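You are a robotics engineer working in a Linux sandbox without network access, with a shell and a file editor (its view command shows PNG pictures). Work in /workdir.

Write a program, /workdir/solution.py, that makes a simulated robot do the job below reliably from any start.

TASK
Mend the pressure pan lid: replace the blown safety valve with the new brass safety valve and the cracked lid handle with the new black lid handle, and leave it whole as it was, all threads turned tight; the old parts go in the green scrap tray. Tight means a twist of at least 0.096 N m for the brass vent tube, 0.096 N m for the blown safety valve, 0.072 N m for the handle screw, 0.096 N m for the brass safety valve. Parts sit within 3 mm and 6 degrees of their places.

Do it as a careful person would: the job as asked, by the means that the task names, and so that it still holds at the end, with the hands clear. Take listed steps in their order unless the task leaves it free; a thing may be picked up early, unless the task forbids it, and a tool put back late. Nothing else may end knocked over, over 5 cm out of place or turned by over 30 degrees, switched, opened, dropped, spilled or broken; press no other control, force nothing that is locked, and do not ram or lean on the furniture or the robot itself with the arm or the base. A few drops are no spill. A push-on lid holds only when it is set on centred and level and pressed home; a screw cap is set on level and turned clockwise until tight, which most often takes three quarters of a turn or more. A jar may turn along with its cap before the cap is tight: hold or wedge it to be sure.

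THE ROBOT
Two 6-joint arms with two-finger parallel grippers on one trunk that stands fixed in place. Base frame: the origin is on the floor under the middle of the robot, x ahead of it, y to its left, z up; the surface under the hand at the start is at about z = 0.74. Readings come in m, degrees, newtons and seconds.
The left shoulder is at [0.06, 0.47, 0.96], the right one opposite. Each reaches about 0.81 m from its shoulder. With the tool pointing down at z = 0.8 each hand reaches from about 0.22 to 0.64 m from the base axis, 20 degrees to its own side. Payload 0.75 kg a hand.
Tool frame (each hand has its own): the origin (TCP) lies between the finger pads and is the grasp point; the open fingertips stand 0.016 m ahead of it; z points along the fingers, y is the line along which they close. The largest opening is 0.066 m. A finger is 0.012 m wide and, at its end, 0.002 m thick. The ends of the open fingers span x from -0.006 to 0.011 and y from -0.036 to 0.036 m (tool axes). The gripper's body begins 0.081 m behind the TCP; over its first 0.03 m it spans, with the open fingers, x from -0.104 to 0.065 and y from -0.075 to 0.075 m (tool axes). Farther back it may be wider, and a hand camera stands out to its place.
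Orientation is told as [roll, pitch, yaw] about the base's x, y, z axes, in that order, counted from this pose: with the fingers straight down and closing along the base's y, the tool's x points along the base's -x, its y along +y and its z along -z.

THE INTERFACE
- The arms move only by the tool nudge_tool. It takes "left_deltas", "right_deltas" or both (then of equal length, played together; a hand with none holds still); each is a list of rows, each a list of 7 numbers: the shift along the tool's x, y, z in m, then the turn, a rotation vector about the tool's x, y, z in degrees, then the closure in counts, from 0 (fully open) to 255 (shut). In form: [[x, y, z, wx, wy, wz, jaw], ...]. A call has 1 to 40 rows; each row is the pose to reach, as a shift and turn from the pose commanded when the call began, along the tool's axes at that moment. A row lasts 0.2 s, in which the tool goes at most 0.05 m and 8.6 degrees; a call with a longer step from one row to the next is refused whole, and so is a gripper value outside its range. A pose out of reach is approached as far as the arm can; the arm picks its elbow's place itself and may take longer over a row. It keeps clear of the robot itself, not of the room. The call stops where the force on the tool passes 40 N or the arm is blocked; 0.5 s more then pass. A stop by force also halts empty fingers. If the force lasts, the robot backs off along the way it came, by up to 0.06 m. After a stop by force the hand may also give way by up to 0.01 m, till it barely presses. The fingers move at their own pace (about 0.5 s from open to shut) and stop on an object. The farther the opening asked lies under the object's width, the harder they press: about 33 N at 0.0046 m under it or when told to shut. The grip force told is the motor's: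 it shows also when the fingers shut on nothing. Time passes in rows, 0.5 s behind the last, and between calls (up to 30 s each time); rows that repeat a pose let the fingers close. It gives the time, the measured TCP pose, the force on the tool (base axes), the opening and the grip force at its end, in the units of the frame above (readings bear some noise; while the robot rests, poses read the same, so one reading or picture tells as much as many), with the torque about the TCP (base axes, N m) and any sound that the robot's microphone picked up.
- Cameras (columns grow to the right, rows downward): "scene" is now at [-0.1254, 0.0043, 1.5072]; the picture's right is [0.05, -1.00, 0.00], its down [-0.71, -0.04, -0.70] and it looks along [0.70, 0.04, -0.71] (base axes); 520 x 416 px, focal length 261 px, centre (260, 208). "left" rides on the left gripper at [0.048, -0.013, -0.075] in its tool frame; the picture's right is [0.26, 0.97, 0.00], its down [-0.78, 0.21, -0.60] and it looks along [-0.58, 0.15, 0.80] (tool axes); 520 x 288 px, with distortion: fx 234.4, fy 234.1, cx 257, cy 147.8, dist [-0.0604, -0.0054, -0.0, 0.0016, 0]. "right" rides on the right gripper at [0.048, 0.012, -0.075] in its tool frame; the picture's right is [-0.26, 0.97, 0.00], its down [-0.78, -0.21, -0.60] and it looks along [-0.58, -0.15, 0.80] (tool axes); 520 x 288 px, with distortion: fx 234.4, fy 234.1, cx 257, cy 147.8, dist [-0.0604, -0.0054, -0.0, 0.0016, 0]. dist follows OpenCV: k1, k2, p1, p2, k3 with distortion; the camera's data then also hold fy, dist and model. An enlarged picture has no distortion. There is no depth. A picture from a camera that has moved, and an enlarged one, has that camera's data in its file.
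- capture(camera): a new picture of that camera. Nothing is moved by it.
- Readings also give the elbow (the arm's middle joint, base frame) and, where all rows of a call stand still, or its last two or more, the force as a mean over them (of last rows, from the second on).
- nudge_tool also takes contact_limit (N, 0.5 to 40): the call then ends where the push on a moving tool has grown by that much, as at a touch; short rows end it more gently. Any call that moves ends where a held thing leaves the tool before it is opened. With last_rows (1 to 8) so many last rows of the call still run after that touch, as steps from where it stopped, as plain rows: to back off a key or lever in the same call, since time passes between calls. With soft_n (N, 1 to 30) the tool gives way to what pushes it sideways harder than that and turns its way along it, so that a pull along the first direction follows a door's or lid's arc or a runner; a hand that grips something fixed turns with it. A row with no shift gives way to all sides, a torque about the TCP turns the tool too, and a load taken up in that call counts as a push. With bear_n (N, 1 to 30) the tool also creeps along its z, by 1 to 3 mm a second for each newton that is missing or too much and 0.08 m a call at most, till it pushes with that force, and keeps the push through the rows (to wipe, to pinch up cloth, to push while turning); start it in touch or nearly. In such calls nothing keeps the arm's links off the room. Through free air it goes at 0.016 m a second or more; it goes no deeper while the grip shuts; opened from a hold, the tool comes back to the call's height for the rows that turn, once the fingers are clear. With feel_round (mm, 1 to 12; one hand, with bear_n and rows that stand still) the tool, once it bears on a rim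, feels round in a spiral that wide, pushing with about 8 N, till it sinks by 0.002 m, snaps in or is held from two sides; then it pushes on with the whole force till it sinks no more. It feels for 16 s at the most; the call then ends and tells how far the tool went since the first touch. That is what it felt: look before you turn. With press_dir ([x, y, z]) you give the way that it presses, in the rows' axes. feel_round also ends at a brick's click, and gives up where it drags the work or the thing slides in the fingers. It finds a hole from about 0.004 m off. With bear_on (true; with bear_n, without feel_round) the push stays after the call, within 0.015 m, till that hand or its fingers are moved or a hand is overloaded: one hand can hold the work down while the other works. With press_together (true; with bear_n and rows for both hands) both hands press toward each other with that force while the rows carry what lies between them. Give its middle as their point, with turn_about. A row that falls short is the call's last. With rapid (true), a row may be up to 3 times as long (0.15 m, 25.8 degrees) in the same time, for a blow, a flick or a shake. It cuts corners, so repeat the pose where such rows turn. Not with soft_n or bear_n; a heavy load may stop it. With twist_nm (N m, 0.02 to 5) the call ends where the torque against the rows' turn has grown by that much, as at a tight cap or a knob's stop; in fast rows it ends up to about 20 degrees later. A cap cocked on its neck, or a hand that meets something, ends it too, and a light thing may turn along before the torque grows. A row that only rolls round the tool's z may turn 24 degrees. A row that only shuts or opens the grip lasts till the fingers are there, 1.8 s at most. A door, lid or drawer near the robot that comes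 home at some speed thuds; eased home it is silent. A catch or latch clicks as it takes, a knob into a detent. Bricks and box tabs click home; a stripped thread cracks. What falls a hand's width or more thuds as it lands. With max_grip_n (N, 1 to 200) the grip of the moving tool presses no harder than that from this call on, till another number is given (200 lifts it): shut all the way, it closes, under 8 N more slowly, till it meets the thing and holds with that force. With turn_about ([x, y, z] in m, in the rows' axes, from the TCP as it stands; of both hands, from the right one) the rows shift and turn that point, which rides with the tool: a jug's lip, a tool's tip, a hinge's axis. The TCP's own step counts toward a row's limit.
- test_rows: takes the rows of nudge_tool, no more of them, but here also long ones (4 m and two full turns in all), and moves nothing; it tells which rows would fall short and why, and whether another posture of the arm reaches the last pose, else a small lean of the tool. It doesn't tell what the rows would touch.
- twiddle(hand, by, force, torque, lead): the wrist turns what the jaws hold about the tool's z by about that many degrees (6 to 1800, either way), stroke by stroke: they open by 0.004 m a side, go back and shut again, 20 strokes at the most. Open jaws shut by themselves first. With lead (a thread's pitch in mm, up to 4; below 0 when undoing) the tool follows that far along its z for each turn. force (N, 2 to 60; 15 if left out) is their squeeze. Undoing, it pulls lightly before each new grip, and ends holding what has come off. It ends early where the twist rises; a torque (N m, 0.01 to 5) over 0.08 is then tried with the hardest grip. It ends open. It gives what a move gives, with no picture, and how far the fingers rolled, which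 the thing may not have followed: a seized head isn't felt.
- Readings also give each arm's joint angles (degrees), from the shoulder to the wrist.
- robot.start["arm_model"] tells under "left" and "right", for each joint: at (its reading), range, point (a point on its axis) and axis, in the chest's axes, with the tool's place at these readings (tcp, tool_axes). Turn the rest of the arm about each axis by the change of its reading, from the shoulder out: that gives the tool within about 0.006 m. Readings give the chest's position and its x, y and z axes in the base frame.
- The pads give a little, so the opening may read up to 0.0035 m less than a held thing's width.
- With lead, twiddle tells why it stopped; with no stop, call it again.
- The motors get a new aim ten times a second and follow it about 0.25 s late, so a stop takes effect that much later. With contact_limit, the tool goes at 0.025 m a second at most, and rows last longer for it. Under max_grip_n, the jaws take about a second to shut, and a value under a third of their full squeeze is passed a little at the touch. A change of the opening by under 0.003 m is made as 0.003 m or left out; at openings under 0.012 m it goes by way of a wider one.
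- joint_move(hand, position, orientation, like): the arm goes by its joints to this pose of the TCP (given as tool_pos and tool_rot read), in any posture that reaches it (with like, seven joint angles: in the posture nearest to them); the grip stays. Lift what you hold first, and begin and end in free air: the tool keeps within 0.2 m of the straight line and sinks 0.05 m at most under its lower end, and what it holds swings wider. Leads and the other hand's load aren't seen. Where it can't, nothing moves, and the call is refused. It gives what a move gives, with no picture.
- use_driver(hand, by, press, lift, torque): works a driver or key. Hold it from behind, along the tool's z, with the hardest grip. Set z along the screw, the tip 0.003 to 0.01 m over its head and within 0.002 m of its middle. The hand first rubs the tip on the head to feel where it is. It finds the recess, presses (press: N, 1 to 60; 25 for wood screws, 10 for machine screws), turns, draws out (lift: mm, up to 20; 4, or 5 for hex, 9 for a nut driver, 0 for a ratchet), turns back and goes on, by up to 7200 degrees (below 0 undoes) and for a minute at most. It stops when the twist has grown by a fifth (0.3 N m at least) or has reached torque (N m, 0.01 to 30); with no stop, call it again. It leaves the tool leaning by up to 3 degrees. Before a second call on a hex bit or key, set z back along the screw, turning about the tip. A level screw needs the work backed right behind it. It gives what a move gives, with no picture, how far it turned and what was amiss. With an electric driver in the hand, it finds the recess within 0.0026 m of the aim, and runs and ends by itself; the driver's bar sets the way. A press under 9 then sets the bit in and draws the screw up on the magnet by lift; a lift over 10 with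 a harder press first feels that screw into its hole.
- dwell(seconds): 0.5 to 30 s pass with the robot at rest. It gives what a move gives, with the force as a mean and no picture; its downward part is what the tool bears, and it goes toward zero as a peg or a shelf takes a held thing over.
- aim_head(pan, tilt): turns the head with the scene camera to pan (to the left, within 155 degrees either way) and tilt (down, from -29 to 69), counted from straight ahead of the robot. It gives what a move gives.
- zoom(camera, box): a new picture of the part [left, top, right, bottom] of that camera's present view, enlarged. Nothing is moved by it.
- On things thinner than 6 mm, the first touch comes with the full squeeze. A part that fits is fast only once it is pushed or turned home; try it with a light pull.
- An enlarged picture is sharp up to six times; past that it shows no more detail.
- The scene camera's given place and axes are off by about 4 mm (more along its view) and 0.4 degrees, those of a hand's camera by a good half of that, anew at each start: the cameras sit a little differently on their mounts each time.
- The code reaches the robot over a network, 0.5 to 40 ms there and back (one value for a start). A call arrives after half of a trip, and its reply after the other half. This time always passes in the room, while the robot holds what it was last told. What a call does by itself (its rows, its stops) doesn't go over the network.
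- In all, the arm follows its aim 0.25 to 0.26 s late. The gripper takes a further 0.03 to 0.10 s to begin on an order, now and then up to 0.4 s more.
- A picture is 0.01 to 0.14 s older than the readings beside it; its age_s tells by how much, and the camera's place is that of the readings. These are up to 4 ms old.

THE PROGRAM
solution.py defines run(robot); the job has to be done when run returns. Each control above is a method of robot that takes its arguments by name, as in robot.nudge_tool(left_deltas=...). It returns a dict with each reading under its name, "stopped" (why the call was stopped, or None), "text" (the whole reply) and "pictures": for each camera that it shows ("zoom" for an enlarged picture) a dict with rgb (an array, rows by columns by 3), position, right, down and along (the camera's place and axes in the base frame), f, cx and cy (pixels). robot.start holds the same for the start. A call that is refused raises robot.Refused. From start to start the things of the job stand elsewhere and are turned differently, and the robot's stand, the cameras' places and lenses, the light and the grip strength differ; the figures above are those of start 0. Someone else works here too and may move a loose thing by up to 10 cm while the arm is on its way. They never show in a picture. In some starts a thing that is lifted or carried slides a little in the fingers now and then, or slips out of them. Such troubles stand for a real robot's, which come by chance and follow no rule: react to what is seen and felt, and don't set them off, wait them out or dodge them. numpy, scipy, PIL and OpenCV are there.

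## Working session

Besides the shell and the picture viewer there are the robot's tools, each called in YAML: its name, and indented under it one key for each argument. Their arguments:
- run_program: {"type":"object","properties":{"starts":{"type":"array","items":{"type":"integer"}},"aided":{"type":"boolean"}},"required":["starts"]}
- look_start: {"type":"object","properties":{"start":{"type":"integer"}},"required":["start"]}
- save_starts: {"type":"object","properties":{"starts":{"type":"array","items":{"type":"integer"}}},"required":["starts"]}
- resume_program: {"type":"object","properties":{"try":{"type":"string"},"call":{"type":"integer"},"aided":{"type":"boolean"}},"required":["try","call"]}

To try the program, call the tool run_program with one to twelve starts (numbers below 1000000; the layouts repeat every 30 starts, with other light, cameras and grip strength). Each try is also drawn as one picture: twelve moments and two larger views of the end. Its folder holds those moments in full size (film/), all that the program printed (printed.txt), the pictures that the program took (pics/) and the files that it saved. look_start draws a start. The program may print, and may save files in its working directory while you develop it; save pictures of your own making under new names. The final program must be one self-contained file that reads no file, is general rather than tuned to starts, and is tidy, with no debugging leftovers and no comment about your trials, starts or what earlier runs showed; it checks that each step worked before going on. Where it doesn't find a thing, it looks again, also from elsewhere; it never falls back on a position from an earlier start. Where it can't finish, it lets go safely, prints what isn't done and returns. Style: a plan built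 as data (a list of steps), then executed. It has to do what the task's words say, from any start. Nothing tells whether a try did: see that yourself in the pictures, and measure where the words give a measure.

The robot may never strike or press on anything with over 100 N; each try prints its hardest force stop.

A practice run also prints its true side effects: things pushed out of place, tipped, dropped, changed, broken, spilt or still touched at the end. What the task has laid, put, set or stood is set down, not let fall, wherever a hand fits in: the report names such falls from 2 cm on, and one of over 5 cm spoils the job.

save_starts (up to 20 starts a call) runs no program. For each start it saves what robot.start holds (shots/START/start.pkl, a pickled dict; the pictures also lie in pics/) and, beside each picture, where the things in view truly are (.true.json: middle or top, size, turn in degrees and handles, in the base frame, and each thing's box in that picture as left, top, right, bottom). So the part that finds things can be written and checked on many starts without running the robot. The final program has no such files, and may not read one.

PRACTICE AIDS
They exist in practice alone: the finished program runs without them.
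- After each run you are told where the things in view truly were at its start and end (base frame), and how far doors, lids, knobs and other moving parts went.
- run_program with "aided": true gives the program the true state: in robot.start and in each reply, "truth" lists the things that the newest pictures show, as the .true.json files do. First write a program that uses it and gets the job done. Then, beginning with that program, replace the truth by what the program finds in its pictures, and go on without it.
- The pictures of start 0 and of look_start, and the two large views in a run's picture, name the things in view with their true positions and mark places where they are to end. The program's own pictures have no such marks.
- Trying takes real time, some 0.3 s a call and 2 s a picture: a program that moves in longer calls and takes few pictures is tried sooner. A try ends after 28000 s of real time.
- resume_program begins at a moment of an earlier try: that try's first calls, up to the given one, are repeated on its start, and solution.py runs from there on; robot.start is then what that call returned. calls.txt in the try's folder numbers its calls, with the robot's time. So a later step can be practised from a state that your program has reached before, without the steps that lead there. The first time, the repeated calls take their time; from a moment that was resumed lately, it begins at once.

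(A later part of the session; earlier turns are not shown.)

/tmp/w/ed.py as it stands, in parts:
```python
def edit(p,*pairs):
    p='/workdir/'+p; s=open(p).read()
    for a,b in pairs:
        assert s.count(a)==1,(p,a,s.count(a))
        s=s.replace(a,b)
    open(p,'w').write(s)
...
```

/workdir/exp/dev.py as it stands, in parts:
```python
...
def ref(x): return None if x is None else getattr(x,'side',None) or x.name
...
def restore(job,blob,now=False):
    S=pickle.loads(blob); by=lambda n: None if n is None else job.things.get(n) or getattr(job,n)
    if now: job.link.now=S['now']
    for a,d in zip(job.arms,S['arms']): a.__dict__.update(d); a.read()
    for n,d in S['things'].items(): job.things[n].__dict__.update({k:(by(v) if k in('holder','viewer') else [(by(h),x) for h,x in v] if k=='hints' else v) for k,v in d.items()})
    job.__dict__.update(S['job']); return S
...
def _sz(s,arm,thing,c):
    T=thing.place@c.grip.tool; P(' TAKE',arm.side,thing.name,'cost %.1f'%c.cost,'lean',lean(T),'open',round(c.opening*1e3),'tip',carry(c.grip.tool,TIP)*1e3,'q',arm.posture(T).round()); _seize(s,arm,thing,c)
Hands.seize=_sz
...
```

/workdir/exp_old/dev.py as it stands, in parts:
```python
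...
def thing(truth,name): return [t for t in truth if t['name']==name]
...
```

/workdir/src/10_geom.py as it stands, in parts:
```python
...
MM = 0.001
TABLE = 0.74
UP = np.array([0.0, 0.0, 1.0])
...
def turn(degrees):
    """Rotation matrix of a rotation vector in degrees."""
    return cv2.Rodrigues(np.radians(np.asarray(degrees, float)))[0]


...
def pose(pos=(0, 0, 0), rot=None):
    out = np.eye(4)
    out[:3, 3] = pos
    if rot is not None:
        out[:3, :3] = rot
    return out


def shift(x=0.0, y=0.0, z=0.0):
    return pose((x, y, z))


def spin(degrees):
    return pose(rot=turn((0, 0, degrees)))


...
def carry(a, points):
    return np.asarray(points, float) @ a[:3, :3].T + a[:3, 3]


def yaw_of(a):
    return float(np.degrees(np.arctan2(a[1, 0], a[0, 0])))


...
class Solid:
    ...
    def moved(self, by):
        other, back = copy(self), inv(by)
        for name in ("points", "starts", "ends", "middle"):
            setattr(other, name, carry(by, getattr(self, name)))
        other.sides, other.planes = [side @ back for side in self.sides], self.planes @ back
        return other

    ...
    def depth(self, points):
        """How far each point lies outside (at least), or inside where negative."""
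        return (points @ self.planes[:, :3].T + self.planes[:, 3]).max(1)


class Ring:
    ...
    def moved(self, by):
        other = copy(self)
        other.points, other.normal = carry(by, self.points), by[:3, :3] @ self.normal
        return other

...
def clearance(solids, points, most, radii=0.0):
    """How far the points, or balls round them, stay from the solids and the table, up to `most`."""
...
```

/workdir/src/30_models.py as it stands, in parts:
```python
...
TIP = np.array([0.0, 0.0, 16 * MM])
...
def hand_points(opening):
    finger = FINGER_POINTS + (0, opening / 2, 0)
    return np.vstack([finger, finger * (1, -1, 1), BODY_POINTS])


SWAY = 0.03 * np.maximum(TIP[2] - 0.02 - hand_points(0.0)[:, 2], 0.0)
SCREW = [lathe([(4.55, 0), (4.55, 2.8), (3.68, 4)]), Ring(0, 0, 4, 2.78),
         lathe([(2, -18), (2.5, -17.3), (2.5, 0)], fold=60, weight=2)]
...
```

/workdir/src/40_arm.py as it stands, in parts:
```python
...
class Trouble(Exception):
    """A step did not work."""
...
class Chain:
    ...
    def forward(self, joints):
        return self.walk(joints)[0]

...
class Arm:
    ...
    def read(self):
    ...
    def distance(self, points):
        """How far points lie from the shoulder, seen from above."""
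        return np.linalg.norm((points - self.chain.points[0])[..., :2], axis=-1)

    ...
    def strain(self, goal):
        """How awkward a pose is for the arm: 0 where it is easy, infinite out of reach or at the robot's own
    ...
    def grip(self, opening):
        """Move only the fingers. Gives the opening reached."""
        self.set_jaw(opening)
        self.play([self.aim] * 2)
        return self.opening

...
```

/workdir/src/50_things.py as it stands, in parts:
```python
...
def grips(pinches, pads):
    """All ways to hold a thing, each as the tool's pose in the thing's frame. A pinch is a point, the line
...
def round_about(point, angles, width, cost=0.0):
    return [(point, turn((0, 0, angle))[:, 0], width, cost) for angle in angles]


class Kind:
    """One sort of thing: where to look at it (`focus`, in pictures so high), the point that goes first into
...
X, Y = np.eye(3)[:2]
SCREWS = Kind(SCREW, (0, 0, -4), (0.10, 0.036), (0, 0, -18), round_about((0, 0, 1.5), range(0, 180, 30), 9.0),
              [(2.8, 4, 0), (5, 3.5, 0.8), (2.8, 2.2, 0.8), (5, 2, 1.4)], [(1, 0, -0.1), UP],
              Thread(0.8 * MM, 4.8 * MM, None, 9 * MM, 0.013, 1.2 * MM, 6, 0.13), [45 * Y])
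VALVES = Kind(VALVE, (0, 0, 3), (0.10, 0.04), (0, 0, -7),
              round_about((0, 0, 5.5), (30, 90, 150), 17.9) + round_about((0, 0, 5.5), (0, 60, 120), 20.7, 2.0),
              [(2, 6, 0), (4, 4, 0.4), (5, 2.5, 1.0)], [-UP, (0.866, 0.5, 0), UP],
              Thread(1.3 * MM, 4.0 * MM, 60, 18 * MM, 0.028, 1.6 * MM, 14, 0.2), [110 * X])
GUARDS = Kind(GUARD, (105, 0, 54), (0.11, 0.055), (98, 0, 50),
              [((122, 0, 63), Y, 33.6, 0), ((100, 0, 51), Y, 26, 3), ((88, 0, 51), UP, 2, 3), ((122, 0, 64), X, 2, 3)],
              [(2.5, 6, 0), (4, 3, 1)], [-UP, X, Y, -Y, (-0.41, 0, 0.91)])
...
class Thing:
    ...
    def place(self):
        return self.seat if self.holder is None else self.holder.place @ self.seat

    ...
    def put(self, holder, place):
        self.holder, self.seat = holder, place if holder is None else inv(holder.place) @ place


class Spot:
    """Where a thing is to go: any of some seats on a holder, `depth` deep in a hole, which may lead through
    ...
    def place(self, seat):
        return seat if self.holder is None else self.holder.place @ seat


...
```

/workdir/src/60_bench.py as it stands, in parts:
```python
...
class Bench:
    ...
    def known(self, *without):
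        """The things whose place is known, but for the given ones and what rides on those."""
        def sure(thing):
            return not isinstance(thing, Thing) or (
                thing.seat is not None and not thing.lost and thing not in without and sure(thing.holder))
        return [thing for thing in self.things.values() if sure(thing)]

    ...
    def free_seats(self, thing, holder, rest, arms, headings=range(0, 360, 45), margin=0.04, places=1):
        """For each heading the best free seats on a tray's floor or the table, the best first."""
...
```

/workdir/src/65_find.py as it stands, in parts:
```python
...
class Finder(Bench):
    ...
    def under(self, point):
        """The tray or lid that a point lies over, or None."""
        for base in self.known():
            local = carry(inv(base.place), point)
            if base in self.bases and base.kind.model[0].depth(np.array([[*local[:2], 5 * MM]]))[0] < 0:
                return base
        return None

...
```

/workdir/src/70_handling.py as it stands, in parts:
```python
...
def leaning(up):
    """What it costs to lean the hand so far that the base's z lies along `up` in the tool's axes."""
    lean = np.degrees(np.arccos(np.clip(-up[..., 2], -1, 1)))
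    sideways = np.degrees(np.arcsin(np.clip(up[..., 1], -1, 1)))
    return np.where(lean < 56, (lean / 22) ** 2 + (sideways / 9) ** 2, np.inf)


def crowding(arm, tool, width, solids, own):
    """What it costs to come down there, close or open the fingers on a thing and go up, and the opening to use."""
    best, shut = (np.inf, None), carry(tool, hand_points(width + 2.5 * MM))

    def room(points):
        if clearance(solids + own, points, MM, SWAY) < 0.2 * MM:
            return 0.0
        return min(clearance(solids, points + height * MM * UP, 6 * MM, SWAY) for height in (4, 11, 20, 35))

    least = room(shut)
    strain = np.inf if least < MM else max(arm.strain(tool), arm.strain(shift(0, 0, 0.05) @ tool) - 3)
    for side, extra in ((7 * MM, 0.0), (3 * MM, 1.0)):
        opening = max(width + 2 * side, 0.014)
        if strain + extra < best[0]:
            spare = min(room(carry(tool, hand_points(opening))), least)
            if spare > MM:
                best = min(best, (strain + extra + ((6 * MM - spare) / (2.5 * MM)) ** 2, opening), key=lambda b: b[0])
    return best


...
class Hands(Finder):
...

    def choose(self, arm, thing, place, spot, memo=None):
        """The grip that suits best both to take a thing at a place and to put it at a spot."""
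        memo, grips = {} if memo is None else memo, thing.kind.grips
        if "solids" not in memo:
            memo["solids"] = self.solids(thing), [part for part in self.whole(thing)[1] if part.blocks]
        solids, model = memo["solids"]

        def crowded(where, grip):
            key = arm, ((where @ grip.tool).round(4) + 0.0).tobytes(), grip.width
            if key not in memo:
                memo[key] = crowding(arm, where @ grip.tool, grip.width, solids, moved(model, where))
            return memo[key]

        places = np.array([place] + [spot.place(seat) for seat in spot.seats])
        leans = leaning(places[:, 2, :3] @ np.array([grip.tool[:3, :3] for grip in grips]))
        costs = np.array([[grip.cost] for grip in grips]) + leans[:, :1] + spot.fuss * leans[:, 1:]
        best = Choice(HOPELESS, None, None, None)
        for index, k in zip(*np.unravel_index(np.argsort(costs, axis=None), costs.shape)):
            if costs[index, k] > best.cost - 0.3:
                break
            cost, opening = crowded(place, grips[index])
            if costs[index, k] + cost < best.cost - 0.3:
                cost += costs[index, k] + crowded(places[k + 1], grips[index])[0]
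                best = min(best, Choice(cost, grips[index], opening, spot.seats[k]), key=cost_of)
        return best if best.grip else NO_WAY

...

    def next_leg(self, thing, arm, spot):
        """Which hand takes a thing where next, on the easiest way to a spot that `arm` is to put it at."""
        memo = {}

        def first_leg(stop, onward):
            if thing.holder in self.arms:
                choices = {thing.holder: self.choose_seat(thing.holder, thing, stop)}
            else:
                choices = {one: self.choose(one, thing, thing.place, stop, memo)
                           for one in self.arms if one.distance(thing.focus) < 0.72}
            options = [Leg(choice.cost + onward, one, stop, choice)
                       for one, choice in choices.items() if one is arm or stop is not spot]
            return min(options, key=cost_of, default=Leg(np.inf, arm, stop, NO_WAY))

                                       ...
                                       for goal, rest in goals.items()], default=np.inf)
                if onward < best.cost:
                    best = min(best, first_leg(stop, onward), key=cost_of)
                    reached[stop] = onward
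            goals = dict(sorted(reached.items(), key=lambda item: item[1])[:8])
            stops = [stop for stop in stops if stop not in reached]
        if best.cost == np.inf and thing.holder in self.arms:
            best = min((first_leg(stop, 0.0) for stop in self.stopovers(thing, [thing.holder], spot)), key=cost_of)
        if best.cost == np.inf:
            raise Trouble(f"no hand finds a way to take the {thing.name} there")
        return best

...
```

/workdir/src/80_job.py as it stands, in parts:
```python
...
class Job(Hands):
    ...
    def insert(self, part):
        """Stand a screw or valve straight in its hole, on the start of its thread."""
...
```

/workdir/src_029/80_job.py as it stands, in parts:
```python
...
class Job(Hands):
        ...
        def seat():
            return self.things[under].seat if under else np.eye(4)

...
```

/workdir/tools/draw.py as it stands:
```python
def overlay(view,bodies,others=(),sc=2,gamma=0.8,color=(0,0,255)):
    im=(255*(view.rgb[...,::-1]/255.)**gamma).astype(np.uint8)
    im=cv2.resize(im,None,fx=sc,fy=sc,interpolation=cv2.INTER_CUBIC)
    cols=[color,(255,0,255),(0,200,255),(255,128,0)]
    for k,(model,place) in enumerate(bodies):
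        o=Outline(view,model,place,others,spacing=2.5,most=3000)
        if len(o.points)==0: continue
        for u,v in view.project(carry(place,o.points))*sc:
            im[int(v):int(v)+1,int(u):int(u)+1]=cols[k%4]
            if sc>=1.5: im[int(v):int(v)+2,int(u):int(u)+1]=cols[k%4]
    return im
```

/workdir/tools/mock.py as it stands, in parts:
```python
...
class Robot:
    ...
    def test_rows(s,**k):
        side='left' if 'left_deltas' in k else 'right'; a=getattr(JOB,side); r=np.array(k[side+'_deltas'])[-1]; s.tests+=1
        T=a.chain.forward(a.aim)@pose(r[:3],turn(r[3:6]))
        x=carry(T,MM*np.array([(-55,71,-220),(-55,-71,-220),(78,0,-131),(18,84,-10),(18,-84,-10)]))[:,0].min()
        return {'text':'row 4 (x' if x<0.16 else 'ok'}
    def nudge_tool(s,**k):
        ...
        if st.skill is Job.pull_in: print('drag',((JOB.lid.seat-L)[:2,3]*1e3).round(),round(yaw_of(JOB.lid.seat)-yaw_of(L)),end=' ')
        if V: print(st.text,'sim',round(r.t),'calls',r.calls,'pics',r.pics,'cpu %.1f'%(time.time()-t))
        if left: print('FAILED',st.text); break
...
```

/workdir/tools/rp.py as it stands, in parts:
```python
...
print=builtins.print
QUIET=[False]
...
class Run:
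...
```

```bash
cd /workdir && sed -n '/^def clearance/,/^def /p' src/10_geom.py | head -30; cat > /tmp/w/n4.py <<'EOF'
import sys; sys.path.insert(0,'/workdir/tools')
from rp import *
R=Run('039_start65'); job=R.job; restore(job,R.D['states']['t1166'],True); QUIET[0]=True
t=job.things['guard']; arm=job.left
print('guard on tray',t.seat[:3,3]*1e3,yaw_of(t.seat),'wall',carry(t.seat,(0.122,0,0.06))*1e3)
d=job.things['screwdriver']; print('driver',d.seat[:3,3]*1e3,yaw_of(d.seat))
for o in job.known(t):
    if o.holder not in job.arms: print(o.name,'%.1f'%(clearance([p.moved(o.place) for p in o.kind.model if p.blocks],carry(t.place,t.kind.points),0.1)*1e3))
rows=[]
for g in t.kind.grips:
    T=t.place@g.tool; l=leaning(T[2,:3])
    if l<20:
        pts=carry(T,hand_points(g.width+6*MM))
        cs={o.name:clearance([p.moved(o.place) for p in o.kind.model if p.blocks],pts,0.02,SWAY)*1e3 for o in job.known() if o.holder not in job.arms}
        k=min(cs,key=cs.get); rows.append((-round(cs[k],1),k,round(float(l+g.cost),1),g.width,(carry(g.tool,TIP)*1e3).round(1),round(arm.strain(T),1)))
for r in sorted(rows,key=lambda r:r[0])[:14]: print(r)
EOF
python3 /tmp/w/n4.py
```

```text
def clearance(solids, points, most, radii=0.0):
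    """How far the points, or balls round them, stay from the solids and the table, up to `most`."""
    least, reach = min(most, (points[:, 2] - radii).min() - TABLE), most + np.max(radii)
    low, high = points.min(0) - reach, points.max(0) + reach
    for solid in solids:
        if (solid.middle + solid.radius > low).all() and (solid.middle - solid.radius < high).all():
            least = min(least, (solid.depth(points) - radii).min())
    return least
guard on tray [ 43.6  62.7 -47.2] -96.8209842737299 wall [ 29.2 -58.   13.8]
driver [  0.  -62.5   4. ] 0.0
lid 3.7
repair tray -0.6
scrap tray 3.7
cracked handle 3.7
inner screw 3.7
outer screw 3.7
blown valve 3.7
new handle 3.7
screwdriver -0.7
new valve 3.7
(np.float64(0.7), 'screwdriver', 1.4, 0.033600000000000005, array([117.4,   0. ,  61.1]), 0.2)
(np.float64(0.9), 'repair tray', 8.7, 0.002, array([122. ,  -6.3,  62.3]), inf)
(np.float64(0.9), 'screwdriver', 4.0, 0.002, array([122. ,   4.6,  59.4]), 4.3)
(np.float64(1.0), 'screwdriver', 2.0, 0.033600000000000005, array([117.2,   0. ,  61.8]), 0.2)
(np.float64(1.0), 'screwdriver', 1.1, 0.033600000000000005, array([117.6,   0. ,  60.5]), 0.1)
(np.float64(1.0), 'screwdriver', 4.9, 0.002, array([122. ,  -0.8,  57.6]), 0.0)
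(np.float64(1.1), 'screwdriver', 0.5, 0.033600000000000005, array([126. ,   0. ,  57.9]), 0.2)
(np.float64(1.1), 'screwdriver', 1.5, 0.033600000000000005, array([126.6,   0. ,  61.1]), 0.2)
(np.float64(1.1), 'screwdriver', 1.1, 0.033600000000000005, array([126.4,   0. ,  60.5]), 0.2)
(np.float64(1.1), 'screwdriver', 3.8, 0.033600000000000005, array([117. ,   0. ,  63.1]), 0.3)
(np.float64(1.2), 'screwdriver', 3.0, 0.033600000000000005, array([127.6,   0. ,  59.8]), 0.3)
(np.float64(1.2), 'screwdriver', 1.9, 0.033600000000000005, array([127.2,   0. ,  59.1]), 0.3)
(np.float64(1.2), 'screwdriver', 1.1, 0.033600000000000005, array([126.6,   0. ,  58.4]), 0.3)
(np.float64(1.2), 'screwdriver', 2.8, 0.033600000000000005, array([116.4,   0. ,  59.8]), 0.3)
```

```bash
cd /workdir && cat > /tmp/w/mc1.py <<'EOF'
import sys; sys.path.insert(0,'/workdir/tools')
from rp import *
QUIET[0]=True
name=sys.argv[1]; n=int(sys.argv[2]); rng=np.random.default_rng(1); out=[]
runs=[Run(r) for r in ('039_start66','039_start76','039_start94','039_start100')]
step={'guard':15,'inner screw':16,'new valve':11}[name]
def robot_tests(job):
    def test_rows(**k):
        side='left' if 'left_deltas' in k else 'right'; a=getattr(job,side); r=np.array(k[side+'_deltas'])[-1]
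        T=a.chain.forward(a.aim)@pose(r[:3],turn(r[3:6]))
        x=carry(T,MM*np.array([(-55,71,-220),(-55,-71,-220),(78,0,-131),(18,84,-10),(18,-84,-10)]))[:,0].min()
        return {'text':'row 4 (x' if x<0.16 else 'ok'}
    job.link.robot.test_rows=test_rows
bad=0
while len(out)<n:
    R=runs[len(out)%4]; job=R.job; restore(job,R.D['states'][step],True); robot_tests(job); t=job.things[name]; k=t.kind
    a,b=t.focus,carry(job.lid.place,(0.08,0,0))
    p=a+(b-a)*rng.random()+rng.normal(size=3)*0.03
    base=job.under(np.r_[p[:2],TABLE+0.01])
    if base is job.lid: continue
    w={GUARDS:[5,1,0.7,0.7,2],SCREWS:[15,1],VALVES:[1,5,2]}[k]; i=rng.choice(len(w),p=np.array(w)/sum(w))
    place=shift(p[0],p[1],TABLE+(4*MM if base else 0))@spin(rng.uniform(0,360))@k.rests[i]
    solids=job.solids(t); pts=carry(place,k.points)+0.3*MM*UP
    c=clearance(solids,pts,0.02)
    if c<-4*MM: continue
    if c<0:
        dirs=[np.array([np.cos(a),np.sin(a),0]) for a in np.arange(0,6.28,0.4)]
        ok=[(r,j) for r in np.arange(0.5,12,0.5) for j,d in enumerate(dirs) if clearance(solids,pts+r*MM*d,0.02)>=0]
        if not ok: continue
        r,j=min(ok); place=pose(r*MM*dirs[j])@place
    t.put(base,place); t0=time.time()
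    free=job.free_seats(t,None,k.rests[i],[job.left],range(0,360,90),0.07,1)
    spot=Spot(None,[s@spin(a) for s in free for a in k.spins[:1]])
    cs=[job.choose(arm,t,t.place,spot).cost for arm in job.arms if arm.distance(t.focus)<0.72]
    pts=carry(t.place,k.points)
    near=sorted((round(clearance([q.moved(o.place) for q in o.kind.model if q.blocks and q.points[:,2].max()>4.1*MM],pts+(0,0,0),0.1)*1e3 if 0 else min(q.moved(o.place).depth(pts).min() for q in o.kind.model if q.blocks and q.points[:,2].max()>4.1*MM)*1e3,1),o.name) for o in job.known(t) if o.holder not in job.arms)[0]
    out.append(min(cs))
    if min(cs)>12: print(name,'rest',i,'on',ref(base),'cost %.1f'%min(cs),'near',near,'cpu %.1f'%(time.time()-t0),flush=True)
out=np.array(out); print(name,'n',n,'dead',np.isinf(out).mean(),'hard',((out>12)&np.isfinite(out)).mean())
EOF
(python3 /tmp/w/mc1.py guard 100 > /tmp/w/mc_g.txt; python3 /tmp/w/mc1.py 'new valve' 100 > /tmp/w/mc_v.txt) & python3 /tmp/w/mc1.py 'inner screw' 100 > /tmp/w/mc_s.txt; wait; cat /tmp/w/mc_?.txt
```

```text
Traceback (most recent call last):
  File "/tmp/w/mc1.py", line 36, in <module>
    near=sorted((round(clearance([q.moved(o.place) for q in o.kind.model if q.blocks and q.points[:,2].max()>4.1*MM],pts+(0,0,0),0.1)*1e3 if 0 else min(q.moved(o.place).depth(pts).min() for q in o.kind.model if q.blocks and q.points[:,2].max()>4.1*MM)*1e3,1),o.name) for o in job.known(t) if o.holder not in job.arms)[0]
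         ~~~~~~^^^^^^^^^^^^^^^^^^^^^^^^^^^^^^^^^^^^^^^^^^^^^^^^^^^^^^^^^^^^^^^^^^^^^^^^^^^^^^^^^^^^^^^^^^^^^^^^^^^^^^^^^^^^^^^^^^^^^^^^^^^^^^^^^^^^^^^^^^^^^^^^^^^^^^^^^^^^^^^^^^^^^^^^^^^^^^^^^^^^^^^^^^^^^^^^^^^^^^^^^^^^^^^^^^^^^^^^^^^^^^^^^^^^^^^^^^^^^^^^^^^^^^^^^^^^^^^^^^^^^^^^^^^^^^^^^^^^^^^^^^^^^^^^^^^^^^^^^^^^^^
  File "/tmp/w/mc1.py", line 36, in <genexpr>
    near=sorted((round(clearance([q.moved(o.place) for q in o.kind.model if q.blocks and q.points[:,2].max()>4.1*MM],pts+(0,0,0),0.1)*1e3 if 0 else min(q.moved(o.place).depth(pts).min() for q in o.kind.model if q.blocks and q.points[:,2].max()>4.1*MM)*1e3,1),o.name) for o in job.known(t) if o.holder not in job.arms)[0]
                                                                                                                                                    ~~~^^^^^^^^^^^^^^^^^^^^^^^^^^^^^^^^^^^^^^^^^^^^^^^^^^^^^^^^^^^^^^^^^^^^^^^^^^^^^^^^^^^^^^^^^^^^^^^^^^^^
ValueError: min() iterable argument is empty
Traceback (most recent call last):
  File "/tmp/w/mc1.py", line 36, in <module>
    near=sorted((round(clearance([q.moved(o.place) for q in o.kind.model if q.blocks and q.points[:,2].max()>4.1*MM],pts+(0,0,0),0.1)*1e3 if 0 else min(q.moved(o.place).depth(pts).min() for q in o.kind.model if q.blocks and q.points[:,2].max()>4.1*MM)*1e3,1),o.name) for o in job.known(t) if o.holder not in job.arms)[0]
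         ~~~~~~^^^^^^^^^^^^^^^^^^^^^^^^^^^^^^^^^^^^^^^^^^^^^^^^^^^^^^^^^^^^^^^^^^^^^^^^^^^^^^^^^^^^^^^^^^^^^^^^^^^^^^^^^^^^^^^^^^^^^^^^^^^^^^^^^^^^^^^^^^^^^^^^^^^^^^^^^^^^^^^^^^^^^^^^^^^^^^^^^^^^^^^^^^^^^^^^^^^^^^^^^^^^^^^^^^^^^^^^^^^^^^^^^^^^^^^^^^^^^^^^^^^^^^^^^^^^^^^^^^^^^^^^^^^^^^^^^^^^^^^^^^^^^^^^^^^^^^^^^^^^^^
  File "/tmp/w/mc1.py", line 36, in <genexpr>
    near=sorted((round(clearance([q.moved(o.place) for q in o.kind.model if q.blocks and q.points[:,2].max()>4.1*MM],pts+(0,0,0),0.1)*1e3 if 0 else min(q.moved(o.place).depth(pts).min() for q in o.kind.model if q.blocks and q.points[:,2].max()>4.1*MM)*1e3,1),o.name) for o in job.known(t) if o.holder not in job.arms)[0]
                                                                                                                                                    ~~~^^^^^^^^^^^^^^^^^^^^^^^^^^^^^^^^^^^^^^^^^^^^^^^^^^^^^^^^^^^^^^^^^^^^^^^^^^^^^^^^^^^^^^^^^^^^^^^^^^^^
ValueError: min() iterable argument is empty
Traceback (most recent call last):
  File "/tmp/w/mc1.py", line 36, in <module>
    near=sorted((round(clearance([q.moved(o.place) for q in o.kind.model if q.blocks and q.points[:,2].max()>4.1*MM],pts+(0,0,0),0.1)*1e3 if 0 else min(q.moved(o.place).depth(pts).min() for q in o.kind.model if q.blocks and q.points[:,2].max()>4.1*MM)*1e3,1),o.name) for o in job.known(t) if o.holder not in job.arms)[0]
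         ~~~~~~^^^^^^^^^^^^^^^^^^^^^^^^^^^^^^^^^^^^^^^^^^^^^^^^^^^^^^^^^^^^^^^^^^^^^^^^^^^^^^^^^^^^^^^^^^^^^^^^^^^^^^^^^^^^^^^^^^^^^^^^^^^^^^^^^^^^^^^^^^^^^^^^^^^^^^^^^^^^^^^^^^^^^^^^^^^^^^^^^^^^^^^^^^^^^^^^^^^^^^^^^^^^^^^^^^^^^^^^^^^^^^^^^^^^^^^^^^^^^^^^^^^^^^^^^^^^^^^^^^^^^^^^^^^^^^^^^^^^^^^^^^^^^^^^^^^^^^^^^^^^^^
  File "/tmp/w/mc1.py", line 36, in <genexpr>
    near=sorted((round(clearance([q.moved(o.place) for q in o.kind.model if q.blocks and q.points[:,2].max()>4.1*MM],pts+(0,0,0),0.1)*1e3 if 0 else min(q.moved(o.place).depth(pts).min() for q in o.kind.model if q.blocks and q.points[:,2].max()>4.1*MM)*1e3,1),o.name) for o in job.known(t) if o.holder not in job.arms)[0]
                                                                                                                                                    ~~~^^^^^^^^^^^^^^^^^^^^^^^^^^^^^^^^^^^^^^^^^^^^^^^^^^^^^^^^^^^^^^^^^^^^^^^^^^^^^^^^^^^^^^^^^^^^^^^^^^^^
ValueError: min() iterable argument is empty
```

```bash
cd /workdir && python3 - <<'EOF'
s=open('/tmp/w/mc1.py').read().split('\n')
i=[k for k,l in enumerate(s) if l.strip().startswith('near=')][0]
s[i]="    near=sorted((round(float(q.moved(o.place).depth(pts).min())*1e3,1),o.name) for o in job.known(t) if o.holder not in job.arms for q in o.kind.model if q.blocks and q.moved(o.place).points[:,2].max()>TABLE+4.5*MM)[0]"
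open('/tmp/w/mc1.py','w').write('\n'.join(s))
EOF
(python3 /tmp/w/mc1.py guard 100 > /tmp/w/mc_g.txt; python3 /tmp/w/mc1.py 'new valve' 100 > /tmp/w/mc_v.txt) 2>&1 | tail -3 & python3 /tmp/w/mc1.py 'inner screw' 100 2>&1 > /tmp/w/mc_s.txt | tail -3; wait; cat /tmp/w/mc_?.txt
```

```text
guard rest 3 on None cost inf near (0.7, 'lid') cpu 1.1
guard rest 0 on repair tray cost inf near (0.0, 'screwdriver') cpu 2.1
guard rest 0 on repair tray cost inf near (0.2, 'screwdriver') cpu 1.4
guard rest 0 on None cost inf near (0.2, 'repair tray') cpu 1.8
guard rest 4 on repair tray cost 12.4 near (0.2, 'repair tray') cpu 1.2
guard rest 4 on repair tray cost inf near (0.1, 'screwdriver') cpu 1.4
guard n 100 dead 0.05 hard 0.01
inner screw rest 0 on None cost inf near (0.3, 'repair tray') cpu 0.7
inner screw rest 0 on None cost inf near (5.4, 'lid') cpu 1.9
inner screw rest 0 on None cost inf near (0.0, 'repair tray') cpu 0.8
inner screw rest 0 on None cost inf near (0.1, 'repair tray') cpu 0.9
inner screw rest 0 on repair tray cost inf near (0.3, 'repair tray') cpu 1.1
inner screw rest 0 on None cost inf near (3.9, 'lid') cpu 1.0
inner screw rest 0 on None cost inf near (6.9, 'repair tray') cpu 1.0
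inner screw rest 0 on None cost inf near (0.1, 'repair tray') cpu 0.9
inner screw rest 0 on None cost inf near (0.4, 'repair tray') cpu 0.7
inner screw rest 0 on None cost inf near (8.3, 'repair tray') cpu 1.6
inner screw rest 0 on repair tray cost inf near (6.2, 'screwdriver') cpu 1.4
inner screw rest 0 on None cost inf near (10.2, 'lid') cpu 3.4
inner screw rest 0 on None cost inf near (0.4, 'lid') cpu 0.8
inner screw rest 0 on repair tray cost inf near (5.8, 'screwdriver') cpu 0.8
inner screw rest 0 on None cost inf near (2.1, 'repair tray') cpu 1.4
inner screw rest 0 on None cost inf near (0.2, 'repair tray') cpu 1.1
inner screw rest 0 on None cost inf near (4.2, 'repair tray') cpu 1.2
inner screw rest 0 on None cost inf near (10.2, 'lid') cpu 2.3
inner screw rest 0 on None cost inf near (0.2, 'repair tray') cpu 1.9
inner screw rest 0 on None cost inf near (9.1, 'repair tray') cpu 1.3
inner screw rest 0 on None cost inf near (12.2, 'lid') cpu 1.8
inner screw rest 0 on None cost inf near (10.2, 'lid') cpu 1.3
inner screw rest 0 on None cost inf near (8.5, 'repair tray') cpu 2.1
inner screw rest 0 on repair tray cost inf near (4.1, 'repair tray') cpu 1.4
inner screw rest 1 on None cost inf near (0.1, 'lid') cpu 4.8
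inner screw rest 0 on None cost inf near (1.1, 'lid') cpu 1.2
inner screw rest 0 on None cost inf near (0.3, 'repair tray') cpu 1.0
inner screw rest 0 on repair tray cost inf near (0.2, 'repair tray') cpu 2.0
inner screw rest 0 on None cost inf near (3.2, 'lid') cpu 1.4
inner screw rest 0 on None cost inf near (0.5, 'repair tray') cpu 0.7
inner screw rest 0 on repair tray cost inf near (0.0, 'repair tray') cpu 0.9
inner screw rest 0 on None cost inf near (1.7, 'repair tray') cpu 1.1
inner screw rest 0 on None cost inf near (4.7, 'repair tray') cpu 1.0
inner screw rest 0 on None cost inf near (0.5, 'repair tray') cpu 1.1
inner screw rest 0 on repair tray cost inf near (0.3, 'repair tray') cpu 1.2
inner screw rest 0 on None cost inf near (0.1, 'repair tray') cpu 0.9
inner screw rest 0 on repair tray cost inf near (1.4, 'repair tray') cpu 1.2
inner screw rest 0 on None cost inf near (9.7, 'lid') cpu 1.6
inner screw rest 0 on None cost inf near (6.7, 'lid') cpu 1.3
inner screw rest 0 on repair tray cost inf near (8.4, 'repair tray') cpu 1.2
inner screw rest 0 on None cost inf near (2.7, 'lid') cpu 1.3
inner screw rest 0 on None cost inf near (10.9, 'lid') cpu 1.1
inner screw rest 0 on None cost inf near (2.2, 'lid') cpu 0.8
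inner screw rest 0 on None cost inf near (0.0, 'lid') cpu 1.3
inner screw rest 0 on None cost inf near (1.8, 'repair tray') cpu 1.2
inner screw rest 0 on None cost inf near (10.9, 'lid') cpu 1.6
inner screw rest 0 on None cost inf near (0.3, 'lid') cpu 1.0
inner screw rest 0 on None cost inf near (9.9, 'repair tray') cpu 2.3
inner screw rest 0 on None cost inf near (3.8, 'repair tray') cpu 1.0
inner screw rest 0 on None cost inf near (0.1, 'repair tray') cpu 1.4
inner screw rest 1 on None cost inf near (1.0, 'lid') cpu 1.9
inner screw rest 0 on repair tray cost inf near (1.9, 'screwdriver') cpu 0.7
inner screw rest 1 on None cost inf near (0.2, 'lid') cpu 2.8
inner screw rest 0 on None cost inf near (0.1, 'lid') cpu 1.0
inner screw rest 0 on None cost inf near (10.9, 'lid') cpu 1.9
inner screw rest 0 on repair tray cost inf near (0.6, 'screwdriver') cpu 0.7
inner screw rest 0 on repair tray cost inf near (0.4, 'repair tray') cpu 1.0
inner screw rest 0 on None cost inf near (0.1, 'lid') cpu 1.4
inner screw rest 0 on repair tray cost inf near (0.1, 'repair tray') cpu 0.9
inner screw rest 0 on None cost inf near (0.0, 'repair tray') cpu 1.4
inner screw rest 0 on None cost inf near (10.2, 'lid') cpu 2.4
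inner screw rest 0 on None cost inf near (0.5, 'lid') cpu 2.5
inner screw rest 0 on repair tray cost inf near (0.3, 'screwdriver') cpu 1.2
inner screw rest 0 on None cost inf near (0.8, 'lid') cpu 2.3
inner screw rest 1 on None cost inf near (4.8, 'lid') cpu 2.2
inner screw rest 0 on repair tray cost inf near (7.9, 'repair tray') cpu 1.9
inner screw rest 1 on repair tray cost inf near (0.4, 'repair tray') cpu 1.5
inner screw rest 0 on None cost inf near (4.1, 'repair tray') cpu 1.9
inner screw rest 0 on None cost inf near (2.3, 'lid') cpu 1.8
inner screw rest 0 on None cost inf near (0.1, 'repair tray') cpu 1.2
inner screw rest 0 on None cost inf near (0.1, 'lid') cpu 1.9
inner screw rest 0 on repair tray cost inf near (0.3, 'screwdriver') cpu 0.9
inner screw rest 0 on None cost inf near (2.7, 'lid') cpu 0.7
inner screw rest 0 on None cost inf near (2.3, 'lid') cpu 0.5
inner screw rest 0 on None cost inf near (12.7, 'lid') cpu 1.5
inner screw rest 0 on None cost inf near (1.9, 'repair tray') cpu 0.7
inner screw rest 0 on None cost inf near (0.1, 'repair tray') cpu 0.8
inner screw rest 0 on repair tray cost inf near (4.3, 'repair tray') cpu 1.3
inner screw rest 0 on None cost inf near (0.1, 'repair tray') cpu 0.9
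inner screw rest 0 on None cost inf near (10.9, 'lid') cpu 1.4
inner screw n 100 dead 0.8 hard 0.0
new valve rest 1 on repair tray cost inf near (0.3, 'screwdriver') cpu 0.6
new valve rest 1 on repair tray cost inf near (0.1, 'repair tray') cpu 0.7
new valve rest 1 on None cost inf near (2.3, 'lid') cpu 1.2
new valve rest 0 on None cost inf near (2.6, 'lid') cpu 1.8
new valve rest 1 on repair tray cost inf near (0.1, 'repair tray') cpu 0.8
new valve rest 1 on repair tray cost inf near (4.3, 'screwdriver') cpu 0.5
new valve rest 1 on None cost inf near (0.0, 'repair tray') cpu 0.4
new valve rest 1 on None cost inf near (0.0, 'repair tray') cpu 0.7
new valve rest 1 on None cost inf near (34.9, 'lid') cpu 2.2
new valve rest 1 on repair tray cost inf near (0.2, 'screwdriver') cpu 0.7
new valve rest 1 on None cost inf near (0.2, 'lid') cpu 0.7
new valve rest 1 on None cost inf near (2.7, 'repair tray') cpu 0.5
new valve rest 1 on repair tray cost inf near (0.2, 'repair tray') cpu 0.8
new valve rest 1 on None cost inf near (3.7, 'lid') cpu 1.1
new valve rest 1 on None cost inf near (0.4, 'repair tray') cpu 0.8
new valve rest 1 on repair tray cost inf near (0.1, 'repair tray') cpu 0.6
new valve rest 1 on None cost inf near (0.4, 'repair tray') cpu 0.9
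new valve rest 1 on None cost inf near (4.6, 'lid') cpu 1.0
new valve rest 1 on None cost inf near (0.8, 'repair tray') cpu 0.8
new valve rest 1 on None cost inf near (0.0, 'lid') cpu 1.1
new valve n 100 dead 0.2 hard 0.0
```

```bash
cd /workdir && grep -H '>>> Setback' runs/03[3-9]*/log.txt | sed -e 's#runs/##; s#/log.txt:# #; s/>>> Setback in//' | awk '{k=$1; $2=""; if($0!=p) print; p=$0}' | cut -c1-170 | head -120
```

```text
035_start35  'undo the inner screw': the inner screw does not come out
035_start36  'undo the blown valve': the lid is not where it was
035_start36  'stand the outer screw in its hole': the outer screw does not go into its place
035_start36  'screw the outer screw in': the left arm stopped: stopped in row 3 (left hand): the force on the tool passed its limit at 40 N (the readings are from after t
035_start38  'undo the inner screw': the inner screw does not come out
035_start39  'undo the inner screw': the inner screw does not come out
035_start40  'undo the inner screw': the inner screw does not come out
035_start43  'screw the outer screw in': the left arm stopped: stopped in row 4 (left hand): the force on the tool passed its limit at 40 N (the readings are from after t
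035_start43  'screw the outer screw in': the left arm stopped: stopped in row 1 (left hand): the force on the tool passed its limit at 40 N (the readings are from after t
035_start44  'undo the inner screw': the inner screw does not come out
035_start44  'undo the inner screw': the inner screw is not where it was
035_start45  'stand the inner screw in its hole': the inner screw does not go into its place
035_start46  'stand the inner screw in its hole': the inner screw does not go into its place
035_start46  'stand the outer screw in its hole': the outer screw does not go into its place
035_start49  'undo the inner screw': the inner screw does not come out
035_start63  'undo the inner screw': the inner screw does not come out
035_start77  'undo the inner screw': the inner screw does not come out
038_start60  'stand the inner screw in its hole': the inner screw does not go into its place
038_start62  'start the outer screw on its thread': the left arm stopped: stopped in row 2 (left hand): the force on the tool passed its limit at 40 N (the readings are f
038_start68  'stand the new valve in its hole': the new valve is not where it was
038_start70  'stand the outer screw in the rack': the repair tray is not where it was
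038_start70  'stand the outer screw in the rack': the repair tray is nowhere to be seen
038_start71  'stand the new valve in its hole': the new valve is not where it was
039_start100  'stand the inner screw in the rack': the inner screw is not free yet
039_start107  'stand the inner screw in the rack': the inner screw is not free yet
039_start107  'stand the outer screw in its hole': the outer screw does not go into its place
039_start65  'put the blown valve in the scrap tray': the blown valve is not free yet
039_start65  'put the guard on': the left arm stopped: stopped in row 6 (left hand): the held thing left the tool; the commanded pose is now the measured one
039_start65  'put the guard on': no hand finds a way to take the guard there
039_start66  'stand the inner screw in the rack': the inner screw is not free yet
039_start74  'stand the inner screw in the rack': the inner screw is not free yet
039_start74  'stand the new valve in its hole': the new valve does not go into its place
039_start74  'stand the inner screw in its hole': the inner screw does not go into its place
039_start75  'stand the outer screw in the rack': the repair tray is not where it was
039_start75  'stand the outer screw in the rack': no hand finds a way to take the outer screw there
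039_start75  'stand the outer screw in the rack': the outer screw is not where it was
039_start75  'stand the outer screw in the rack': no hand finds a way to take the outer screw there
039_start76  'put the blown valve in the scrap tray': the blown valve is not free yet
039_start79  'put the blown valve in the scrap tray': the blown valve is not free yet
039_start79  'stand the new valve in its hole': the new valve is not where it was
039_start79  'stand the new valve in its hole': no hand finds a way to take the new valve there
039_start90  'stand the outer screw in the rack': the outer screw is not free yet
039_start90  'stand the inner screw in its hole': the inner screw does not go into its place
039_start90  'tighten the outer screw': the outer screw does not get tight
039_start93  'stand the inner screw in the rack': the inner screw is not free yet
039_start94  'stand the inner screw in the rack': the inner screw is not free yet
039_start94  'put the guard on': the left arm stopped: stopped in row 11 (left hand): the held thing left the tool; the commanded pose is now the measured one
039_start97  'stand the outer screw in the rack': the outer screw is not free yet
039_start97  'stand the new valve in its hole': the new valve is not where it was
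039_start97  'stand the new valve in its hole': no hand finds a way to take the new valve there
```

```bash
cd /workdir && cat > /tmp/w/e41.py <<'EOF'
exec(open('/tmp/w/ed.py').read())
edit('src/70_handling.py',
('''def crowding(arm, tool, width, solids, own):
    """What it costs to come down there, close or open the fingers on a thing and go up, and the opening to use."""''',
'''def crowding(arm, tool, width, solids, own, give=0.0):
    """What it costs to come down there, close or open the fingers on a thing and go up, and the opening to use.
    The fingers may brush the `solids` by so much as these `give`."""'''),
('''        if clearance(solids + own, points, MM, SWAY) < 0.2 * MM:
            return 0.0
        return min(clearance(solids, points + height * MM * UP, 6 * MM, SWAY) for height in (4, 11, 20, 35))''',
'''        if clearance(own, points, MM, SWAY) < 0.2 * MM or clearance(solids, points, MM, SWAY, give) < 0.2 * MM:
            return 0.0
        return min(clearance(solids, points + height * MM * UP, 6 * MM, SWAY, give) for height in (4, 11, 20, 35))'''),
('''        def crowded(where, grip):
            key = arm, ((where @ grip.tool).round(4) + 0.0).tobytes(), grip.width
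            if key not in memo:
                memo[key] = crowding(arm, where @ grip.tool, grip.width, solids, moved(model, where))''',
'''        def crowded(where, grip, give=0.0):
            key = arm, ((where @ grip.tool).round(4) + 0.0).tobytes(), grip.width, give
            if key not in memo:
                memo[key] = crowding(arm, where @ grip.tool, grip.width, solids, moved(model, where), give)'''),
('''    def choose(self, arm, thing, place, spot, memo=None):''','''    def choose(self, arm, thing, place, spot, memo=None, give=0.0):'''),
('''            cost, opening = crowded(place, grips[index])''','''            cost, opening = crowded(place, grips[index], give)'''),
('''    def next_leg(self, thing, arm, spot):
        """Which hand takes a thing where next, on the easiest way to a spot that `arm` is to put it at."""''',
'''    def next_leg(self, thing, arm, spot, give=0.0):
        """Which hand takes a thing where next, on the easiest way to a spot that `arm` is to put it at.
        Where the thing lies too close to others, the fingers have to squeeze in."""'''),
('''self.choose(one, thing, thing.place, stop, memo)''','''self.choose(one, thing, thing.place, stop, memo, give)'''),
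('''        if best.cost == np.inf:
            raise Trouble(f"no hand finds a way to take the {thing.name} there")
        return best''','''        if best.cost == np.inf and give > 4 * MM:
            raise Trouble(f"no hand finds a way to take the {thing.name} there")
        return best if best.cost < np.inf else self.next_leg(thing, arm, spot, give + 1.5 * MM)'''))
edit('src/10_geom.py',
('''def clearance(solids, points, most, radii=0.0):
    """How far the points, or balls round them, stay from the solids and the table, up to `most`."""''',
'''def clearance(solids, points, most, radii=0.0, give=0.0):
    """How far the points, or balls round them, stay from the table and the solids, shrunk by `give`, up to `most`."""'''),
('''(solid.depth(points) - radii).min())''','''(solid.depth(points) - radii).min() + give)'''))
edit('src/50_things.py',
('''SCREWS = Kind(SCREW, (0, 0, -4), (0.10, 0.036), (0, 0, -18), round_about((0, 0, 1.5), range(0, 180, 30), 9.0),
''','''SCREWS = Kind(SCREW, (0, 0, -4), (0.10, 0.036), (0, 0, -18),
              round_about((0, 0, 1.5), range(0, 180, 30), 9.0) + round_about((0, 0, -13), range(0, 180, 30), 5.0, 12.0)
              + [((0, 0, -7), UP, 22, 14.0)],
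'''),
('''20.7, 2.0),
''','''20.7, 2.0)
              + [((0, 0, 2.5), UP, 19, 12.0)],
'''))
EOF
cp -r src /tmp/w/src_before41; python3 /tmp/w/e41.py && python3 - <<'EOF'
s=open('/tmp/w/mc1.py').read()
s=s.replace("""    cs=[job.choose(arm,t,t.place,spot).cost for arm in job.arms if arm.distance(t.focus)<0.72]
""","""    for give in (0,1.5,3,4.5,99):
        if give==99: break
        ch=min((job.choose(arm,t,t.place,spot,None,give*MM) for arm in job.arms if arm.distance(t.focus)<0.72),key=cost_of); cs=[ch.cost]
        if ch.cost<np.inf: break
    G.append(give)
""").replace("bad=0","G=[]").replace("if min(cs)>12:","if give>0:").replace("'near',near","'give',give,'w',ch.grip and ch.grip.width,'near',near")
s+="\nprint(Counter(G))\n"
open('/tmp/w/mc1.py','w').write(s)
EOF
(python3 /tmp/w/mc1.py guard 100 > /tmp/w/mc_g.txt; python3 /tmp/w/mc1.py 'new valve' 100 > /tmp/w/mc_v.txt) 2>&1 | tail -3 & python3 /tmp/w/mc1.py 'inner screw' 80 2>&1 > /tmp/w/mc_s.txt | tail -3; wait; cat /tmp/w/mc_?.txt
```

```text
guard rest 3 on None cost inf give 99 w None near (0.7, 'lid') cpu 1.9
guard rest 0 on repair tray cost 2.8 give 1.5 w 0.033600000000000005 near (0.0, 'screwdriver') cpu 1.8
guard rest 0 on repair tray cost 5.7 give 1.5 w 0.033600000000000005 near (0.2, 'screwdriver') cpu 1.9
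guard rest 0 on None cost 3.3 give 1.5 w 0.033600000000000005 near (0.2, 'repair tray') cpu 1.9
guard rest 4 on repair tray cost 6.4 give 3 w 0.026000000000000002 near (0.1, 'screwdriver') cpu 2.1
guard n 100 dead 0.01 hard 0.01
Counter({0: 95, 1.5: 3, 99: 1, 3: 1})
inner screw rest 0 on None cost inf give 99 w None near (0.3, 'repair tray') cpu 4.0
inner screw rest 0 on None cost inf give 99 w None near (0.0, 'repair tray') cpu 4.1
inner screw rest 0 on None cost inf give 99 w None near (0.1, 'repair tray') cpu 3.8
inner screw rest 0 on repair tray cost inf give 99 w None near (0.3, 'repair tray') cpu 11.3
inner screw rest 0 on None cost inf give 99 w None near (3.9, 'lid') cpu 3.9
inner screw rest 0 on None cost inf give 99 w None near (6.9, 'repair tray') cpu 5.7
inner screw rest 0 on None cost inf give 99 w None near (0.1, 'repair tray') cpu 2.9
inner screw rest 0 on None cost inf give 99 w None near (0.4, 'repair tray') cpu 3.5
inner screw rest 0 on None cost inf give 99 w None near (8.3, 'repair tray') cpu 6.5
inner screw rest 0 on repair tray cost inf give 99 w None near (6.2, 'screwdriver') cpu 8.1
inner screw rest 0 on None cost inf give 99 w None near (10.2, 'lid') cpu 12.8
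inner screw rest 0 on None cost inf give 99 w None near (0.4, 'lid') cpu 2.7
inner screw rest 0 on repair tray cost inf give 99 w None near (5.8, 'screwdriver') cpu 8.0
inner screw rest 0 on None cost inf give 99 w None near (2.1, 'repair tray') cpu 3.9
inner screw rest 0 on None cost inf give 99 w None near (0.2, 'repair tray') cpu 4.2
inner screw rest 0 on None cost inf give 99 w None near (4.2, 'repair tray') cpu 4.4
inner screw rest 0 on None cost inf give 99 w None near (10.2, 'lid') cpu 6.8
inner screw rest 0 on None cost inf give 99 w None near (0.2, 'repair tray') cpu 5.8
inner screw rest 0 on None cost inf give 99 w None near (9.1, 'repair tray') cpu 6.1
inner screw rest 0 on None cost inf give 99 w None near (12.2, 'lid') cpu 3.4
inner screw rest 0 on None cost inf give 99 w None near (10.2, 'lid') cpu 4.8
inner screw rest 0 on None cost inf give 99 w None near (8.5, 'repair tray') cpu 5.3
inner screw rest 0 on repair tray cost inf give 99 w None near (4.1, 'repair tray') cpu 10.9
inner screw rest 0 on None cost inf give 99 w None near (1.1, 'lid') cpu 3.4
inner screw rest 0 on None cost inf give 99 w None near (0.3, 'repair tray') cpu 3.8
inner screw rest 0 on repair tray cost inf give 99 w None near (0.2, 'repair tray') cpu 19.9
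inner screw rest 0 on None cost inf give 99 w None near (3.2, 'lid') cpu 3.4
inner screw rest 0 on None cost inf give 99 w None near (0.5, 'repair tray') cpu 3.0
inner screw rest 0 on repair tray cost inf give 99 w None near (0.0, 'repair tray') cpu 13.8
inner screw rest 0 on None cost inf give 99 w None near (1.7, 'repair tray') cpu 5.2
inner screw rest 0 on None cost inf give 99 w None near (4.7, 'repair tray') cpu 4.8
inner screw rest 0 on None cost inf give 99 w None near (0.5, 'repair tray') cpu 3.4
inner screw rest 0 on repair tray cost inf give 99 w None near (0.3, 'repair tray') cpu 13.3
inner screw rest 0 on None cost inf give 99 w None near (0.1, 'repair tray') cpu 3.5
inner screw rest 0 on repair tray cost inf give 99 w None near (1.4, 'repair tray') cpu 7.5
inner screw rest 0 on None cost inf give 99 w None near (9.7, 'lid') cpu 4.4
inner screw rest 0 on None cost inf give 99 w None near (6.7, 'lid') cpu 3.3
inner screw rest 0 on repair tray cost inf give 99 w None near (8.4, 'repair tray') cpu 20.0
inner screw rest 0 on None cost inf give 99 w None near (2.7, 'lid') cpu 4.2
inner screw rest 0 on None cost inf give 99 w None near (10.9, 'lid') cpu 4.8
inner screw rest 0 on None cost inf give 99 w None near (2.2, 'lid') cpu 3.9
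inner screw rest 0 on None cost 9.1 give 1.5 w 0.009000000000000001 near (0.0, 'lid') cpu 1.3
inner screw rest 0 on None cost inf give 99 w None near (1.8, 'repair tray') cpu 3.5
inner screw rest 0 on None cost inf give 99 w None near (10.9, 'lid') cpu 6.4
inner screw rest 0 on None cost inf give 99 w None near (0.3, 'lid') cpu 2.6
inner screw rest 0 on None cost inf give 99 w None near (9.9, 'repair tray') cpu 7.0
inner screw rest 0 on None cost inf give 99 w None near (3.8, 'repair tray') cpu 4.1
inner screw rest 0 on None cost inf give 99 w None near (0.1, 'repair tray') cpu 2.9
inner screw rest 0 on repair tray cost inf give 99 w None near (1.9, 'screwdriver') cpu 3.7
inner screw rest 1 on None cost inf give 99 w None near (0.2, 'lid') cpu 18.1
inner screw rest 0 on None cost inf give 99 w None near (0.1, 'lid') cpu 1.3
inner screw rest 0 on None cost inf give 99 w None near (10.9, 'lid') cpu 4.6
inner screw rest 0 on repair tray cost inf give 99 w None near (0.6, 'screwdriver') cpu 5.4
inner screw rest 0 on repair tray cost inf give 99 w None near (0.4, 'repair tray') cpu 10.9
inner screw rest 0 on None cost inf give 99 w None near (0.1, 'lid') cpu 1.1
inner screw rest 0 on repair tray cost inf give 99 w None near (0.1, 'repair tray') cpu 9.6
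inner screw rest 0 on None cost 17.2 give 1.5 w 0.005 near (0.0, 'repair tray') cpu 0.7
inner screw rest 0 on None cost inf give 99 w None near (10.2, 'lid') cpu 8.2
inner screw rest 0 on None cost inf give 99 w None near (0.5, 'lid') cpu 3.3
inner screw rest 0 on repair tray cost inf give 99 w None near (0.3, 'screwdriver') cpu 5.1
inner screw rest 0 on None cost inf give 99 w None near (0.8, 'lid') cpu 2.8
inner screw n 80 dead 0.7375 hard 0.0625
Counter({99: 59, 0: 19, 1.5: 2})
new valve rest 1 on repair tray cost 7.2 give 3 w 0.0207 near (0.1, 'repair tray') cpu 3.3
new valve rest 0 on None cost inf give 99 w None near (2.6, 'lid') cpu 7.8
new valve rest 1 on None cost 7.5 give 1.5 w 0.0207 near (0.0, 'repair tray') cpu 1.3
new valve rest 1 on None cost 13.6 give 1.5 w 0.0207 near (0.2, 'lid') cpu 1.5
new valve rest 1 on None cost 9.6 give 1.5 w 0.0207 near (3.7, 'lid') cpu 2.4
new valve rest 1 on None cost 5.3 give 3 w 0.0207 near (0.4, 'repair tray') cpu 2.7
new valve rest 1 on None cost 6.7 give 3 w 0.0207 near (0.8, 'repair tray') cpu 3.4
new valve rest 1 on None cost 15.9 give 3 w 0.0207 near (0.0, 'lid') cpu 3.5
new valve n 100 dead 0.01 hard 0.14
Counter({0: 92, 3: 4, 1.5: 3, 99: 1})
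```

```bash
cd /workdir && cat > /tmp/w/n5.py <<'EOF'
import sys; sys.path.insert(0,'/workdir/tools')
from rp import *
QUIET[0]=True
R=Run('039_start66'); job=R.job; restore(job,R.D['states'][16],True); t=job.things['inner screw']; k=t.kind; arm=job.left
print(k.rests[0].round(3))
seats=job.free_seats(t,None,k.rests[0],[arm],range(0,360,45),0.07,1)
solids=job.solids(t)
for s in seats:
    rows=[]
    for g in k.grips:
        T=s@g.tool; l=leaning(T[2,:3])
        if l<3:
            rows.append((round(float(l+g.cost),1),g.width,crowding(arm,T,g.width,solids,moved(k.model,s)),round(clearance([],carry(T,hand_points(g.width+2.5*MM)),0.01,SWAY)*1e3,1),round(clearance(moved(k.model,s),carry(T,hand_points(g.width+2.5*MM)),0.01,SWAY)*1e3,1)))
    print(s[:3,3],len(rows),sorted(rows,key=lambda r:r[0]+r[2][0])[:2])
EOF
python3 /tmp/w/n5.py
```

```text
[[ 0.1  0.1  1.   0. ]
 [ 0.1  1.  -0.1 -0. ]
 [-1.   0.1  0.1  0. ]
 [ 0.   0.   0.   1. ]]Traceback (most recent call last):
  File "/tmp/w/n5.py", line 13, in <module>
    rows.append((round(float(l+g.cost),1),g.width,crowding(arm,T,g.width,solids,moved(k.model,s)),round(clearance([],carry(T,hand_points(g.width+2.5*MM)),0.01,SWAY)*1e3,1),round(clearance(moved(k.model,s),carry(T,hand_points(g.width+2.5*MM)),0.01,SWAY)*1e3,1)))
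                                                  ~~~~~~~~^^^^^^^^^^^^^^^^^^^^^^^^^^^^^^^^^^^^^^^
  File "/workdir/src/70_handling.py", line 28, in crowding
    least = room(shut)
  File "/workdir/src/70_handling.py", line 24, in room
    if clearance(own, points, MM, SWAY) < 0.2 * MM or clearance(solids, points, MM, SWAY, give) < 0.2 * MM:
       ~~~~~~~~~^^^^^^^^^^^^^^^^^^^^^^^
  File "/workdir/src/10_geom.py", line 211, in clearance
    if (solid.middle + solid.radius > low).all() and (solid.middle - solid.radius < high).all():
        ^^^^^^^^^^^^
AttributeError: 'Ring' object has no attribute 'middle'
```

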